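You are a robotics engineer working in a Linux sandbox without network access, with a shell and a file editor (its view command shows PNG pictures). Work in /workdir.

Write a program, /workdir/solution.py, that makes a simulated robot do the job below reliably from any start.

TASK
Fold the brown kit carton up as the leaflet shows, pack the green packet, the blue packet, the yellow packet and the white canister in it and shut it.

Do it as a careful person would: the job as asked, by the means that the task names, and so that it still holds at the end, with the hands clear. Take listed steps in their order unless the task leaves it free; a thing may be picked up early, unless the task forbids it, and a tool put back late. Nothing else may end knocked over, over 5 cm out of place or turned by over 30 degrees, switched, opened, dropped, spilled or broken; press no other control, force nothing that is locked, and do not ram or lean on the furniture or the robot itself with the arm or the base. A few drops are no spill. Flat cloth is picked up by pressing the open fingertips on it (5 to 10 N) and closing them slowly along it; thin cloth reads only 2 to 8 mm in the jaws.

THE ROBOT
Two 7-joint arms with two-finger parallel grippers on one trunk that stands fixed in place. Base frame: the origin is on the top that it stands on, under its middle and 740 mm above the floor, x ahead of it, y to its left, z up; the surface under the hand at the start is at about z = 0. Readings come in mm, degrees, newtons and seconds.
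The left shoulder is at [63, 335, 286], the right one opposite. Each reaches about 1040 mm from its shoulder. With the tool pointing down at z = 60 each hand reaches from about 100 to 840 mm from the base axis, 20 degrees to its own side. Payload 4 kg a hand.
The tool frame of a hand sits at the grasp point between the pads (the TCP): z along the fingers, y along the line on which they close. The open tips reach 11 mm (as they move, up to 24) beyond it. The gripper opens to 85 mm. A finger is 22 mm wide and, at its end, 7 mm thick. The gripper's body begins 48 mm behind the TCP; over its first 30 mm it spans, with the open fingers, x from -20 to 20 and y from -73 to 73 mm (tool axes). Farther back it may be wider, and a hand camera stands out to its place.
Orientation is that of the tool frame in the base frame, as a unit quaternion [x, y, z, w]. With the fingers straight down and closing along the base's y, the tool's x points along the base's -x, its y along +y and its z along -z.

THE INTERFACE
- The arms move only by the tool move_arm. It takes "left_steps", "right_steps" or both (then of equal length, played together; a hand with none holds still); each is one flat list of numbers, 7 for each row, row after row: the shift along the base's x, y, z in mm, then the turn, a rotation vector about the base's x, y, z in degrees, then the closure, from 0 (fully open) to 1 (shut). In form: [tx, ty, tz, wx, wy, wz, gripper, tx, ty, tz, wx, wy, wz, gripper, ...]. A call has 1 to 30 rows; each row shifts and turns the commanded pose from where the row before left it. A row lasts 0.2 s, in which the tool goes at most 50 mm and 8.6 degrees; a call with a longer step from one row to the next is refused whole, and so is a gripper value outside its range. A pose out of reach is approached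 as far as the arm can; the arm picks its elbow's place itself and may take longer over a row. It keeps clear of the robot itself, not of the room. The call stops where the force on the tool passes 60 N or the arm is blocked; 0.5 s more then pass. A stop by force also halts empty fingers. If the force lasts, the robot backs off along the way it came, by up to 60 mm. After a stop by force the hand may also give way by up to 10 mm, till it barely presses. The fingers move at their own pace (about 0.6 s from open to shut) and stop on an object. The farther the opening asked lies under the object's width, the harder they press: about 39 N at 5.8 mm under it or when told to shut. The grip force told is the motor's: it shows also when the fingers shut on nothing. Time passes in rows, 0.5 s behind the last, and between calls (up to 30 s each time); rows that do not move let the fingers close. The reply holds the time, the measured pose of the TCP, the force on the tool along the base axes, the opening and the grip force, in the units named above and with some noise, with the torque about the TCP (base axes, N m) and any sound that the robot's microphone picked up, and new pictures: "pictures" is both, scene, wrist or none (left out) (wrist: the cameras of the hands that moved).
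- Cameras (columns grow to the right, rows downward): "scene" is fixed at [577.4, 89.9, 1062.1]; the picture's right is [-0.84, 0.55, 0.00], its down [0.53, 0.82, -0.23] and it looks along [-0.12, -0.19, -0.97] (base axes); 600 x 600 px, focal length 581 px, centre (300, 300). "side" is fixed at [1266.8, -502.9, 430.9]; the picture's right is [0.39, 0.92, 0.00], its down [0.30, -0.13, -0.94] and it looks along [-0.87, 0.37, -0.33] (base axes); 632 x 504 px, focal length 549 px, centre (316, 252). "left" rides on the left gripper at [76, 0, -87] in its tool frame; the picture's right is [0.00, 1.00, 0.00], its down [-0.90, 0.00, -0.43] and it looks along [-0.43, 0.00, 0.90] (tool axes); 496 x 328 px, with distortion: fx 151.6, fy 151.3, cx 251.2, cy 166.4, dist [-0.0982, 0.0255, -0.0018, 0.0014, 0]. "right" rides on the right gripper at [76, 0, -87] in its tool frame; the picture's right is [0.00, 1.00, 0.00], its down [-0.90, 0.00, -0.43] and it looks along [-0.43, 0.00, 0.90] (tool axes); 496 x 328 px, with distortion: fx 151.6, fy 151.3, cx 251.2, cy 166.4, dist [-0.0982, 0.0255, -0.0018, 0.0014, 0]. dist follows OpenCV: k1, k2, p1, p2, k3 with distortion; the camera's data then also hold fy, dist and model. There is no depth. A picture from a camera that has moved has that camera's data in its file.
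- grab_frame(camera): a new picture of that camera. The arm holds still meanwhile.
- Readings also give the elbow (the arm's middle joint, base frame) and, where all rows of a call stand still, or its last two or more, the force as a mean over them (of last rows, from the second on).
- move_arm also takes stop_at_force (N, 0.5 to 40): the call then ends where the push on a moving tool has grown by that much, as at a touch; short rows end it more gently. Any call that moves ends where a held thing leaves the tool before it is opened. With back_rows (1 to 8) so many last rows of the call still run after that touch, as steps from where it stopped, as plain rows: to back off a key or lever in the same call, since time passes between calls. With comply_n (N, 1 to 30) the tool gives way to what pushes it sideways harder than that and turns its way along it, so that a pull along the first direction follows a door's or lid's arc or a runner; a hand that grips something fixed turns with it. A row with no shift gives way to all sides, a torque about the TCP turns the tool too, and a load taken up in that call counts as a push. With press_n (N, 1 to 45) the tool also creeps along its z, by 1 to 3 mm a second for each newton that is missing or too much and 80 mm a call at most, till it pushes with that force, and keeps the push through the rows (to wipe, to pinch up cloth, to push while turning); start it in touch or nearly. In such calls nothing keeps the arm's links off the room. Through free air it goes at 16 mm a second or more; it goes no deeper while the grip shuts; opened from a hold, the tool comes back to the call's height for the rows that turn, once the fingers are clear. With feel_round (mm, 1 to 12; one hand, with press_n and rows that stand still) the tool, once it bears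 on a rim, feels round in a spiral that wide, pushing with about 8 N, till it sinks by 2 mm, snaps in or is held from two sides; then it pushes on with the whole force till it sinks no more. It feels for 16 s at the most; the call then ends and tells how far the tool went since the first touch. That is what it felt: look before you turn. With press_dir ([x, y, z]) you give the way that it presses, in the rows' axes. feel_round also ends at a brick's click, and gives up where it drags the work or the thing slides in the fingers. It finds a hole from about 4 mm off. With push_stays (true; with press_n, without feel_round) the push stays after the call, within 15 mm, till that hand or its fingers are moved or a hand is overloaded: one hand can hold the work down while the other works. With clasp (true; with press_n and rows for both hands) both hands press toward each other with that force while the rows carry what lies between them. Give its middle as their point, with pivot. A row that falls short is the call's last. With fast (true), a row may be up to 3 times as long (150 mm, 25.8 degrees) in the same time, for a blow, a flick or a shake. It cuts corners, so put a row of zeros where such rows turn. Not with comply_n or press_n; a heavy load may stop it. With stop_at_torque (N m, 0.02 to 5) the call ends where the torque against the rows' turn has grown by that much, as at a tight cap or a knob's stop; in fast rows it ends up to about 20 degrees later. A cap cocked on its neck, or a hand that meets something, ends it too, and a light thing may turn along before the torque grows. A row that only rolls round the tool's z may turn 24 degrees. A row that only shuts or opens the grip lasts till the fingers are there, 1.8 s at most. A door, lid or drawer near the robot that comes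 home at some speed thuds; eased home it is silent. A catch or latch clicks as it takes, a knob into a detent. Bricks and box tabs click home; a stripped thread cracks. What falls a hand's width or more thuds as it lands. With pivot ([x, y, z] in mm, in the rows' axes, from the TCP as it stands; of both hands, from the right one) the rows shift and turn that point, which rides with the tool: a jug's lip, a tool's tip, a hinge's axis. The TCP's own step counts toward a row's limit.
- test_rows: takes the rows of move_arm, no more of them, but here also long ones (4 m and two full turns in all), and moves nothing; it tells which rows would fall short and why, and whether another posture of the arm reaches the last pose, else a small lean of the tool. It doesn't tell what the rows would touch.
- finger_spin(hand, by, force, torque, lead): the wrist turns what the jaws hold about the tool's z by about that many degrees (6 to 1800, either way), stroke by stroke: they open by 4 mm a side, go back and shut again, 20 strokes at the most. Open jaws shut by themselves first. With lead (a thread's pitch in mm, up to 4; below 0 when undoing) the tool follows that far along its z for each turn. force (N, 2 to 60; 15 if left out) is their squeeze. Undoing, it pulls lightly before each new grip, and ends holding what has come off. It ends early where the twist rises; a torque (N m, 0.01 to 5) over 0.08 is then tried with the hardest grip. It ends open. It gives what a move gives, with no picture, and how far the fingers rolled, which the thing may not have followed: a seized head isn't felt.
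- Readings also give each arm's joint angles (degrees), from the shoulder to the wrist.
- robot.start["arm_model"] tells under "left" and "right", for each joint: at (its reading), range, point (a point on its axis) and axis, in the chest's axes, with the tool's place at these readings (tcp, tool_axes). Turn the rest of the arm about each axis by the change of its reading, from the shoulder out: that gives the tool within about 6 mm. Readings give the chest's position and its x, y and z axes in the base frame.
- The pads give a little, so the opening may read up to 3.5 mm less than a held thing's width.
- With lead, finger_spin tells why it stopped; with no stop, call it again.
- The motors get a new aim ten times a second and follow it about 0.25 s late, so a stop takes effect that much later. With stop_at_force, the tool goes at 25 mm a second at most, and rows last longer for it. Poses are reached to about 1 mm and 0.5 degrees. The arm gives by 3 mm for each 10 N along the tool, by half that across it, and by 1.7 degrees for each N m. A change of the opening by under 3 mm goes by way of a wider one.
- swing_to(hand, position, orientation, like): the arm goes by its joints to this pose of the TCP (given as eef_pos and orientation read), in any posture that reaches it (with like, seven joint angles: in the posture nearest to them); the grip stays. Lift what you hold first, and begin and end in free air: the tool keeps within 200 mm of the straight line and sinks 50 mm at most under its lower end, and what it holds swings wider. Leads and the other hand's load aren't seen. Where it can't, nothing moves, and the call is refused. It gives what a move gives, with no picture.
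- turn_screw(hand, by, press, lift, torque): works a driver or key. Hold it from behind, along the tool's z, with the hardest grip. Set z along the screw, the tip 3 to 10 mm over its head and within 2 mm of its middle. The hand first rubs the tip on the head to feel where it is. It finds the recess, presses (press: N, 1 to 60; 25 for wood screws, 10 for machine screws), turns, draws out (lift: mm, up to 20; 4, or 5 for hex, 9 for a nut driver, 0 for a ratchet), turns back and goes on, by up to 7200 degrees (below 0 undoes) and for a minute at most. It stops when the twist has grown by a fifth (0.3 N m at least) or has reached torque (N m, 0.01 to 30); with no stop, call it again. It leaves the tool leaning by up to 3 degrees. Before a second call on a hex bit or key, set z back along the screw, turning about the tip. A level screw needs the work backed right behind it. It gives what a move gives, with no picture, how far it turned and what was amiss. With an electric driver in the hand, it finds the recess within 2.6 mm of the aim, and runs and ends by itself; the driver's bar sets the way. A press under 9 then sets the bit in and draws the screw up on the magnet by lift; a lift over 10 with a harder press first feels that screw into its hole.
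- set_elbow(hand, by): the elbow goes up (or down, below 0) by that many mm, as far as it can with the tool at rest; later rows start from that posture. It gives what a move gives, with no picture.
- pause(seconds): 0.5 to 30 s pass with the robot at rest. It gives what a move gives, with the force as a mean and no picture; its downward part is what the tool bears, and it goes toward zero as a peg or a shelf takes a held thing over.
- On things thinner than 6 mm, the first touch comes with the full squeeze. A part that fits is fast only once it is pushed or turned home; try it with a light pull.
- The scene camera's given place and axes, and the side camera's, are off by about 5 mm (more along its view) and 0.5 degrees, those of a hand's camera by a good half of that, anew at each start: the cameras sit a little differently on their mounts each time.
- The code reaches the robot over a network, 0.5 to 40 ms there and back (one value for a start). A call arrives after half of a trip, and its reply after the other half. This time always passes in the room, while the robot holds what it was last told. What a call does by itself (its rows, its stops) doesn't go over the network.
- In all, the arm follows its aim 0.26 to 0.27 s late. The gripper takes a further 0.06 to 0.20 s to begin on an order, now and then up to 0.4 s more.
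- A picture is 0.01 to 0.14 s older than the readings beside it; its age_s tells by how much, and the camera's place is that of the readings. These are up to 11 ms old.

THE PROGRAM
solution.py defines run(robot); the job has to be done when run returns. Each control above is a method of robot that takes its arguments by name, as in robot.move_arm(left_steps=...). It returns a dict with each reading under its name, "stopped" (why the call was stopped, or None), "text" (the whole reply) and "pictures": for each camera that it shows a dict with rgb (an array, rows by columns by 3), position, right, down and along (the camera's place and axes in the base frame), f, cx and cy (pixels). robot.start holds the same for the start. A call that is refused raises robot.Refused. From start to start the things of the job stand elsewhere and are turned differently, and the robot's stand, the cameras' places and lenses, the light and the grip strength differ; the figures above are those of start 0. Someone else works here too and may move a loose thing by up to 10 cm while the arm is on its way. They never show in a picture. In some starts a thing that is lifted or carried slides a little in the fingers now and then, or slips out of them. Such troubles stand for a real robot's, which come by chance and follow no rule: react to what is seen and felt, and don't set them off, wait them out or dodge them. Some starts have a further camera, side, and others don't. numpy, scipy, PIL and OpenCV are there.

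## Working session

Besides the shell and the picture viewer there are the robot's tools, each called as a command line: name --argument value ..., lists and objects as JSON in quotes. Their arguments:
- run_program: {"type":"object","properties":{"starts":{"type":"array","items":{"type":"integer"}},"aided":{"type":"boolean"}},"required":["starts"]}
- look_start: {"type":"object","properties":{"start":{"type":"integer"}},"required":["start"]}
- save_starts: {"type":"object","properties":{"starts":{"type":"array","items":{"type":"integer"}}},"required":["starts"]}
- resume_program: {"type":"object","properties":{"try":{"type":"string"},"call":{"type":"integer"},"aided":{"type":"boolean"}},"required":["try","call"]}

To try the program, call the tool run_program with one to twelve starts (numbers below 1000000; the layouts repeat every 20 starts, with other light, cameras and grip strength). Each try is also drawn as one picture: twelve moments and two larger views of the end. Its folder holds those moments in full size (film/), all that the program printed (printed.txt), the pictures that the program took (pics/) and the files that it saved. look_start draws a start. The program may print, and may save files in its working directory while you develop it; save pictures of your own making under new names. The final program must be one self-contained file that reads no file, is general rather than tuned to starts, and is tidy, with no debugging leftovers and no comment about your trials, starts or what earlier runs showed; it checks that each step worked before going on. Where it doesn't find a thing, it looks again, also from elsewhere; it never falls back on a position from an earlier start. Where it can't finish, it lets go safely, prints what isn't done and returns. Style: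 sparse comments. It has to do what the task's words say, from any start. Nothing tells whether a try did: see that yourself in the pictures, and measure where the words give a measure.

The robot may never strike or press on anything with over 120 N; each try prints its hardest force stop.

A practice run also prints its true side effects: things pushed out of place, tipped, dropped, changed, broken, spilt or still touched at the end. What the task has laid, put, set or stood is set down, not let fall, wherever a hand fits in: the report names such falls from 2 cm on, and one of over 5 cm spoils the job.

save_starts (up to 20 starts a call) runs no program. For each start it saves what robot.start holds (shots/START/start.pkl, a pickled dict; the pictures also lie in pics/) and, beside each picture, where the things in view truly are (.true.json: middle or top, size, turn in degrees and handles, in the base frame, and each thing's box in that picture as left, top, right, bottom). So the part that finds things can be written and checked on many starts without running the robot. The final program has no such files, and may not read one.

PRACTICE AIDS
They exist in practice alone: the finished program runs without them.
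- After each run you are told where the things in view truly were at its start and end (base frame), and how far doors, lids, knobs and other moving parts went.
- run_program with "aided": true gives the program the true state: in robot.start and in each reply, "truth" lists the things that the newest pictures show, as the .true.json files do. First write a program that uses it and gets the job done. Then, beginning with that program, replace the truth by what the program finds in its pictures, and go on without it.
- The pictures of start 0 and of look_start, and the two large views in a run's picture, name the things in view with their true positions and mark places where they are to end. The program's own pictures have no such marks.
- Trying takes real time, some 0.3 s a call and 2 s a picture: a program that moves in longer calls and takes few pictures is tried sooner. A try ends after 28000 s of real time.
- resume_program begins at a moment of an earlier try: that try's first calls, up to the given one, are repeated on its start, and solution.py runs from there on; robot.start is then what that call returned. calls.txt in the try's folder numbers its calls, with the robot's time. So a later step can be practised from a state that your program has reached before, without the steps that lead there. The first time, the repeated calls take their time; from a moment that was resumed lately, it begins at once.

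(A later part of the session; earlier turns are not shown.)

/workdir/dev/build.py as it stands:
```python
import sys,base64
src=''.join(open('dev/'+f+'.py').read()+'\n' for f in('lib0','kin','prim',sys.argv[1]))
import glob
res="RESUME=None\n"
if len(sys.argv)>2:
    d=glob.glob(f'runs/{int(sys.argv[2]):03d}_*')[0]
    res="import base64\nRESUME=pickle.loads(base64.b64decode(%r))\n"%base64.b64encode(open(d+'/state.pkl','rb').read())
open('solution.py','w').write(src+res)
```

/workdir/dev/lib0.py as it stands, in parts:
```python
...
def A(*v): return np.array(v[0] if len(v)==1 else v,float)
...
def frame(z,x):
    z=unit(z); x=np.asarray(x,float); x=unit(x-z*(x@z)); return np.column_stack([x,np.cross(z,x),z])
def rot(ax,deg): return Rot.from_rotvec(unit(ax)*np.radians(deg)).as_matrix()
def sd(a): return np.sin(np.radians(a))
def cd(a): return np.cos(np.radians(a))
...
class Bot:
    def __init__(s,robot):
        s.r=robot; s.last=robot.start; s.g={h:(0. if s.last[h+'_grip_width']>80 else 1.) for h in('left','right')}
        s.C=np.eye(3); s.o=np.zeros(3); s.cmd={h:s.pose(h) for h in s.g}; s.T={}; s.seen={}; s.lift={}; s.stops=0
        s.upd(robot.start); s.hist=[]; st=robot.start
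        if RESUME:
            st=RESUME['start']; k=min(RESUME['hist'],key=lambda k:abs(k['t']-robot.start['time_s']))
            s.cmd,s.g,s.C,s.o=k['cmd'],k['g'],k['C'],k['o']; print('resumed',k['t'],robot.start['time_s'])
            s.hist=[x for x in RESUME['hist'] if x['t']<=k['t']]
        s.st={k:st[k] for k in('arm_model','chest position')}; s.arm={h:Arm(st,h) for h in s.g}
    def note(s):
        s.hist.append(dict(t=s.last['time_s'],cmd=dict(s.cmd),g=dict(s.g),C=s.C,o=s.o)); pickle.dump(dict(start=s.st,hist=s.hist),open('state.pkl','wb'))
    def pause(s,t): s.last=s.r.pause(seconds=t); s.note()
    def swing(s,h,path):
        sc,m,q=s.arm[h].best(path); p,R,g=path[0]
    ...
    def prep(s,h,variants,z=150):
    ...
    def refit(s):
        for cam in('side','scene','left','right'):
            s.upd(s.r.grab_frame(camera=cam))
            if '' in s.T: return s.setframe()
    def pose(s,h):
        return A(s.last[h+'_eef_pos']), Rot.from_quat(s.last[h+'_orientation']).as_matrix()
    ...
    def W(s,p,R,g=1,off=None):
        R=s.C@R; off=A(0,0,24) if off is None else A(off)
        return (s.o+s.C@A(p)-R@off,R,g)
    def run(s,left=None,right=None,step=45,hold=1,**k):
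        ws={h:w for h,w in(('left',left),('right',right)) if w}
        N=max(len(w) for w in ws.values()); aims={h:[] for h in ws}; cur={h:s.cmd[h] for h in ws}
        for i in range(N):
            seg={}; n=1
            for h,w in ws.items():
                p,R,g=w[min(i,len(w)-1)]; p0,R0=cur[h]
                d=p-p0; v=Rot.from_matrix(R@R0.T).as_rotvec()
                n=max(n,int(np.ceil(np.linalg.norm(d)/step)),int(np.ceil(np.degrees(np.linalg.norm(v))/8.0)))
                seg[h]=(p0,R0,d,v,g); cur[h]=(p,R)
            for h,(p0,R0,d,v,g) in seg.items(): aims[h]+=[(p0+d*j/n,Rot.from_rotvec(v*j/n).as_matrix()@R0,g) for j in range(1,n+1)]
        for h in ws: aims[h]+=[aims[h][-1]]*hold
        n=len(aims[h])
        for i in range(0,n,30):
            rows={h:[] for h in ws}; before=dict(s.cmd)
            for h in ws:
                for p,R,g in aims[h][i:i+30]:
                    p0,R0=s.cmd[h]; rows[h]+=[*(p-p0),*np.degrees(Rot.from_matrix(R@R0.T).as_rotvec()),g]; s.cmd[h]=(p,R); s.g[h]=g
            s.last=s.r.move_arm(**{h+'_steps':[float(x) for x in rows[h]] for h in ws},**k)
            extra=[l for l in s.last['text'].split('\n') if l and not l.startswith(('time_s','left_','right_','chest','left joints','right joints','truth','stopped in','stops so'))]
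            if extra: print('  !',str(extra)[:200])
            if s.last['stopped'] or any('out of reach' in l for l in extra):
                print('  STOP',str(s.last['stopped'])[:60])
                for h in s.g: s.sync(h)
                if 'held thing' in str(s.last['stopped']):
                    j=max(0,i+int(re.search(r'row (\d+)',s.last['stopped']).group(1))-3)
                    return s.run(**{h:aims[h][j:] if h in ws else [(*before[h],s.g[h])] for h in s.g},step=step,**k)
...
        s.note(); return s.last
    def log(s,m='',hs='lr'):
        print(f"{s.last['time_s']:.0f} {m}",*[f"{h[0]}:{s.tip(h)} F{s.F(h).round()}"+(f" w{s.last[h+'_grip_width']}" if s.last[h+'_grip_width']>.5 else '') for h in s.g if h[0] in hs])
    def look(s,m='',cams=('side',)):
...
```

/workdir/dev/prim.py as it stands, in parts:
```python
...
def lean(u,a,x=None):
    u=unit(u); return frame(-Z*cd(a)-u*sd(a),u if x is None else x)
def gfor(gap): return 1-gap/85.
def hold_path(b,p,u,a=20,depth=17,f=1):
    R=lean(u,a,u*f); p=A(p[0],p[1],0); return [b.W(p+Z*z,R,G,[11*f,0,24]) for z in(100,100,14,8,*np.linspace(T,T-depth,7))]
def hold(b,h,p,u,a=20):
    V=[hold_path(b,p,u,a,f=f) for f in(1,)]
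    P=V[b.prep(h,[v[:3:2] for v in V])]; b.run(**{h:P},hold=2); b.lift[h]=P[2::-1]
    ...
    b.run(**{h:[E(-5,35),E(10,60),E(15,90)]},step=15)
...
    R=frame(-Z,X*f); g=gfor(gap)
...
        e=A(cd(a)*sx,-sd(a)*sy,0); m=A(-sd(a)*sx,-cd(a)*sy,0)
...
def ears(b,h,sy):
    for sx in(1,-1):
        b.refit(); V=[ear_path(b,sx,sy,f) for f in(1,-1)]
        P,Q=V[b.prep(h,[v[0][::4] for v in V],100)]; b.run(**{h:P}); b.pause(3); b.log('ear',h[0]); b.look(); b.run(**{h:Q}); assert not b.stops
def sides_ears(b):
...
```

run_program --starts '[18]' --aided true

```text
start 18: the program ran to its end; ended at 247 s after 129 calls; force stops 2, the hardest at 60 N; side effects: kit carton is still touched; picture: runs/024_start18/film.png
truly, at the start (base frame, mm): brown kit carton middle [407.0, -48.0, 2.0], turned 129.0 degrees; green packet middle [557.0, -217.0, 9.0], turned 176.0 degrees; brown kit carton inside top [405.0, -49.0, 3.0], turned 129.0 degrees; blue packet middle [603.0, -136.0, 9.0], turned -126.0 degrees; yellow packet middle [189.0, 29.0, 9.0], turned -33.0 degrees; white canister middle [191.0, 183.0, 9.0], turned 89.0 degrees; brown kit carton left back ear middle [405.0, -198.0, 2.0], turned to 0.0 degrees (shut 90.0, open 0.0); brown kit carton left side middle [480.0, -138.0, 2.0], turned to 0.0 degrees (shut 90.0, open 0.0); brown kit carton left lid wing middle [325.0, -249.0, 2.0], turned to 0.0 degrees (shut 90.0, open 0.0); brown kit carton right front ear middle [410.0, 104.0, 2.0], turned to -0.0 degrees (shut 90.0, open 0.0); brown kit carton left front ear middle [555.0, -77.0, 2.0], turned to -0.0 degrees (shut 90.0, open 0.0); brown kit carton back wall middle [332.0, -108.0, 2.0], turned to -0.0 degrees (shut 90.0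, open 0.0); brown kit carton inner wall middle [525.0, 48.0, 2.0], turned to -0.0 degrees (shut 90.0, open 0.0); brown kit carton wall top middle [503.0, 30.0, 2.0], turned to -0.0 degrees (shut 90.0, open 0.0); brown kit carton front wall middle [482.0, 13.0, 2.0], turned to -0.0 degrees (shut 90.0, open 0.0); brown kit carton right side middle [334.0, 43.0, 2.0], turned to 0.0 degrees (shut 90.0, open 0.0)
truly, at the end (base frame, mm): brown kit carton middle [448.0, -46.0, 1.0], turned 120.0 degrees; green packet middle [557.0, -217.0, 9.0], turned 176.0 degrees; brown kit carton inside top [447.0, -47.0, 3.0], turned 120.0 degrees; blue packet middle [603.0, -136.0, 9.0], turned -126.0 degrees; yellow packet middle [188.0, 34.0, 9.0], turned -29.0 degrees; white canister middle [191.0, 183.0, 9.0], turned 89.0 degrees; brown kit carton back wall middle [364.0, -94.0, 1.0], turned to 0.2 degrees (shut 90.0, open 0.0); brown kit carton left side middle [498.0, -134.0, 24.0], turned to 67.1 degrees (shut 90.0, open 0.0); brown kit carton right side middle [398.0, 41.0, 25.0], turned to 69.5 degrees (shut 90.0, open 0.0); brown kit carton left back ear middle [413.0, -177.0, 26.0], turned to 10.5 degrees (shut 90.0, open 0.0); brown kit carton right back ear middle [316.0, -8.0, 25.0], turned to 2.2 degrees (shut 90.0, open 0.0); brown kit carton front wall middle [532.0, 2.0, 2.0], turned to 0.5 degrees (shut 90.0, open 0.0); brown kit carton wall top middle [556.0, 16.0, 2.0], turned to -0.9 degrees (shut 90.0, open 0.0); brown kit carton left front ear middle [581.0, -82.0, 26.0], turned to 7.0 degrees (shut 90.0, open 0.0); brown kit carton right front ear middle [483.0, 88.0, 25.0], turned to 2.8 degrees (shut 90.0, open 0.0); brown kit carton inner wall middle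 [578.0, 29.0, 10.0], turned to 19.2 degrees (shut 90.0, open 0.0)
truly, parts that move: brown kit carton left back ear turns from 90 (shut) to 0 (open) degrees: 0 at the start, -12.4 to 10.9 on the way, 10.5 at the end; brown kit carton left side turns from 90 (shut) to 0 (open) degrees: 0 at the start, 0 to 140.5 on the way, 67.1 at the end; brown kit carton left lid wing turns from 90 (shut) to 0 (open) degrees: 0 at the start, 0 to 0.2 on the way, 0.2 at the end; brown kit carton right front ear turns from 90 (shut) to 0 (open) degrees: -0 at the start, -21.1 to 2.9 on the way, 2.8 at the end; brown kit carton left front ear turns from 90 (shut) to 0 (open) degrees: -0 at the start, -12.4 to 7 on the way, 7 at the end; brown kit carton back wall turns from 90 (shut) to 0 (open) degrees: -0 at the start, -0 to 0.4 on the way, 0.2 at the end; brown kit carton inner wall turns from 90 (shut) to 0 (open) degrees: -0 at the start, -0 to 19.2 on the way, 19.2 at the end; brown kit carton wall top turns from 90 (shut) to 0 (open) degrees: -0 at the start, -1.3 to 0.2 on the way, -0.9 at the end
17.0 swing left 0 margin 0 [ 26.  18. -25. 115.  10.  49. 175.] 
25 up 10.1 l:[ -0.1 145.6  20.1] F[ 1. 11.  1.]
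33 fold l:[ 0.5 75.4 22.4] F[1. 8. 8.]
LOOK  [ 1. -1.  1.] 129.0 0 rbe=-17 rfe=-17 rs=142
64 up 9.7 r:[  -0.8 -146.    24.4] F[ -1. -12.   2.]
72 fold r:[  0.4 -77.2  23.7] F[-2. -6.  6.]
LOOK  [0. 0. 1.] 129.0 0 lbe=-11 lfe=-11 ls=140 rbe=-8 rfe=-8 rs=85
LOOK  [0. 0. 1.] 129.0 0 lbe=-0 lfe=-0 ls=84
  STOP stopped in row 21 (left hand): the force on the tool passed 
99 ear r:[ 55.7 -83.6  25.2] F[1. 1. 8.] w29.1
LOOK  [-12.  -4.   2.] 122.0 0 lfe=2 ls=118
102.8 swing right 0 margin 17 [ 17.  21.   0. 121.   0.  39.  14.] 
112 ear r:[-41.5 -81.3  15.2] F[-0. -1.  0.] w22.6
LOOK  [32. 48.  2.] 124.0 0 lbe=11 lfe=5 ls=84
  STOP stopped in row 19 (right hand): the force on the tool passed
136 ear l:[63.1 82.8 17. ] F[2. 3. 2.] w38.8
LOOK  [ -6. -16.   2.] 124.0 0 ls=68 rfe=1 rs=127
139.3 swing left 1 margin 20 [ 56.  20.   0. 122.   0.  38.  90.] 
148 ear l:[-42.2  81.1  14.8] F[ 0. -0.  0.] w22.5
LOOK  [ 19. -45.   2.] 120.0 0 rbe=2 rs=86
LOOK  [ 20. -46.   2.] 120.0 0 
174.3 swing right 0 margin 15 [ 39.  16.   0. 123.  13.  17. 159.] 
186 up 9.8 l:[159.    0.2  50.9] F[-0.  1. -0.]
192 up 8.6 l:[160.1   0.5  51.2] F[ 0. -0. -1.]
199 up 9.1 l:[159.2   0.3  49. ] F[0. 1. 0.]
208 95 l:[72.2  1.  81.3] F[ 0. -0. -1.]
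LOOK  [0. 0. 1.] 120.0 0 iw=19 lfe=7 rfe=3 rs=70
210 be45 l:[53.4  0.8 71.2] F[-0. -0.  0.]
LOOK  [0. 0. 1.] 120.0 0 
211 be90 l:[42.   1.2 47.8] F[ 1.  1. -0.]
LOOK  [0. 0. 1.] 120.0 0 
213 dn l:[38.9  0.4 40.1] F[0. 0. 0.]
LOOK  [0. 0. 1.] 120.0 0 
214 dn l:[39.5  0.6 29. ] F[0. 0. 0.]
LOOK  [0. 0. 1.] 120.0 0 
LOOK rel [0. 1. 1.] 120.0 0 
233 K l:[64.4 -1.  46.9] F[-0. -1.  0.] w54.7
LOOK  [ 1. -0.  1.] 120.0 0 
234 (55, 20, 50) l:[63.1 -0.9 41.5] F[-0.  0.  1.] w54.7
LOOK  [ 1. -0.  1.] 120.0 0 
236 (40, 20, 48) l:[56.2 -0.1 41.5] F[-0.  1. -0.] w39.9
LOOK  [ 1. -0.  1.] 120.0 0 
237 (40, 20, 40) l:[56.5 -0.3 33.9] F[0. 1. 1.] w39.9
LOOK  [ 1. -0.  1.] 120.0 0 
239 (34, 14, 30) l:[56.9 -0.5 26.7] F[-0. -0. -0.] w34.1
LOOK  [ 1. -0.  1.] 120.0 0 
240 (28, 8, 24) l:[60.1 -0.3 21.1] F[-0. -1. -1.] w27.8
LOOK  [ 1. -0.  1.] 120.0 0 
241 (22, 3, 19) l:[62.1 -1.6 17.7] F[-1.  1.  1.] w22.2
LOOK  [ 1. -0.  1.] 120.0 0 
242 (16, 0, 17) l:[64.8 -0.4 16.6] F[-0.  0. -0.] w16.1
LOOK  [ 1. -0.  1.] 120.0 0 
244 shut l:[68.1 -0.8 15.9] F[0. 1. 0.] r:[-15.1  -1.1   6.9] F[-6. -0. 33.]
LOOK  [ 1. -0.  1.] 120.0 0 
LOOK rel [ 1. -0.  1.] 120.0 0
```

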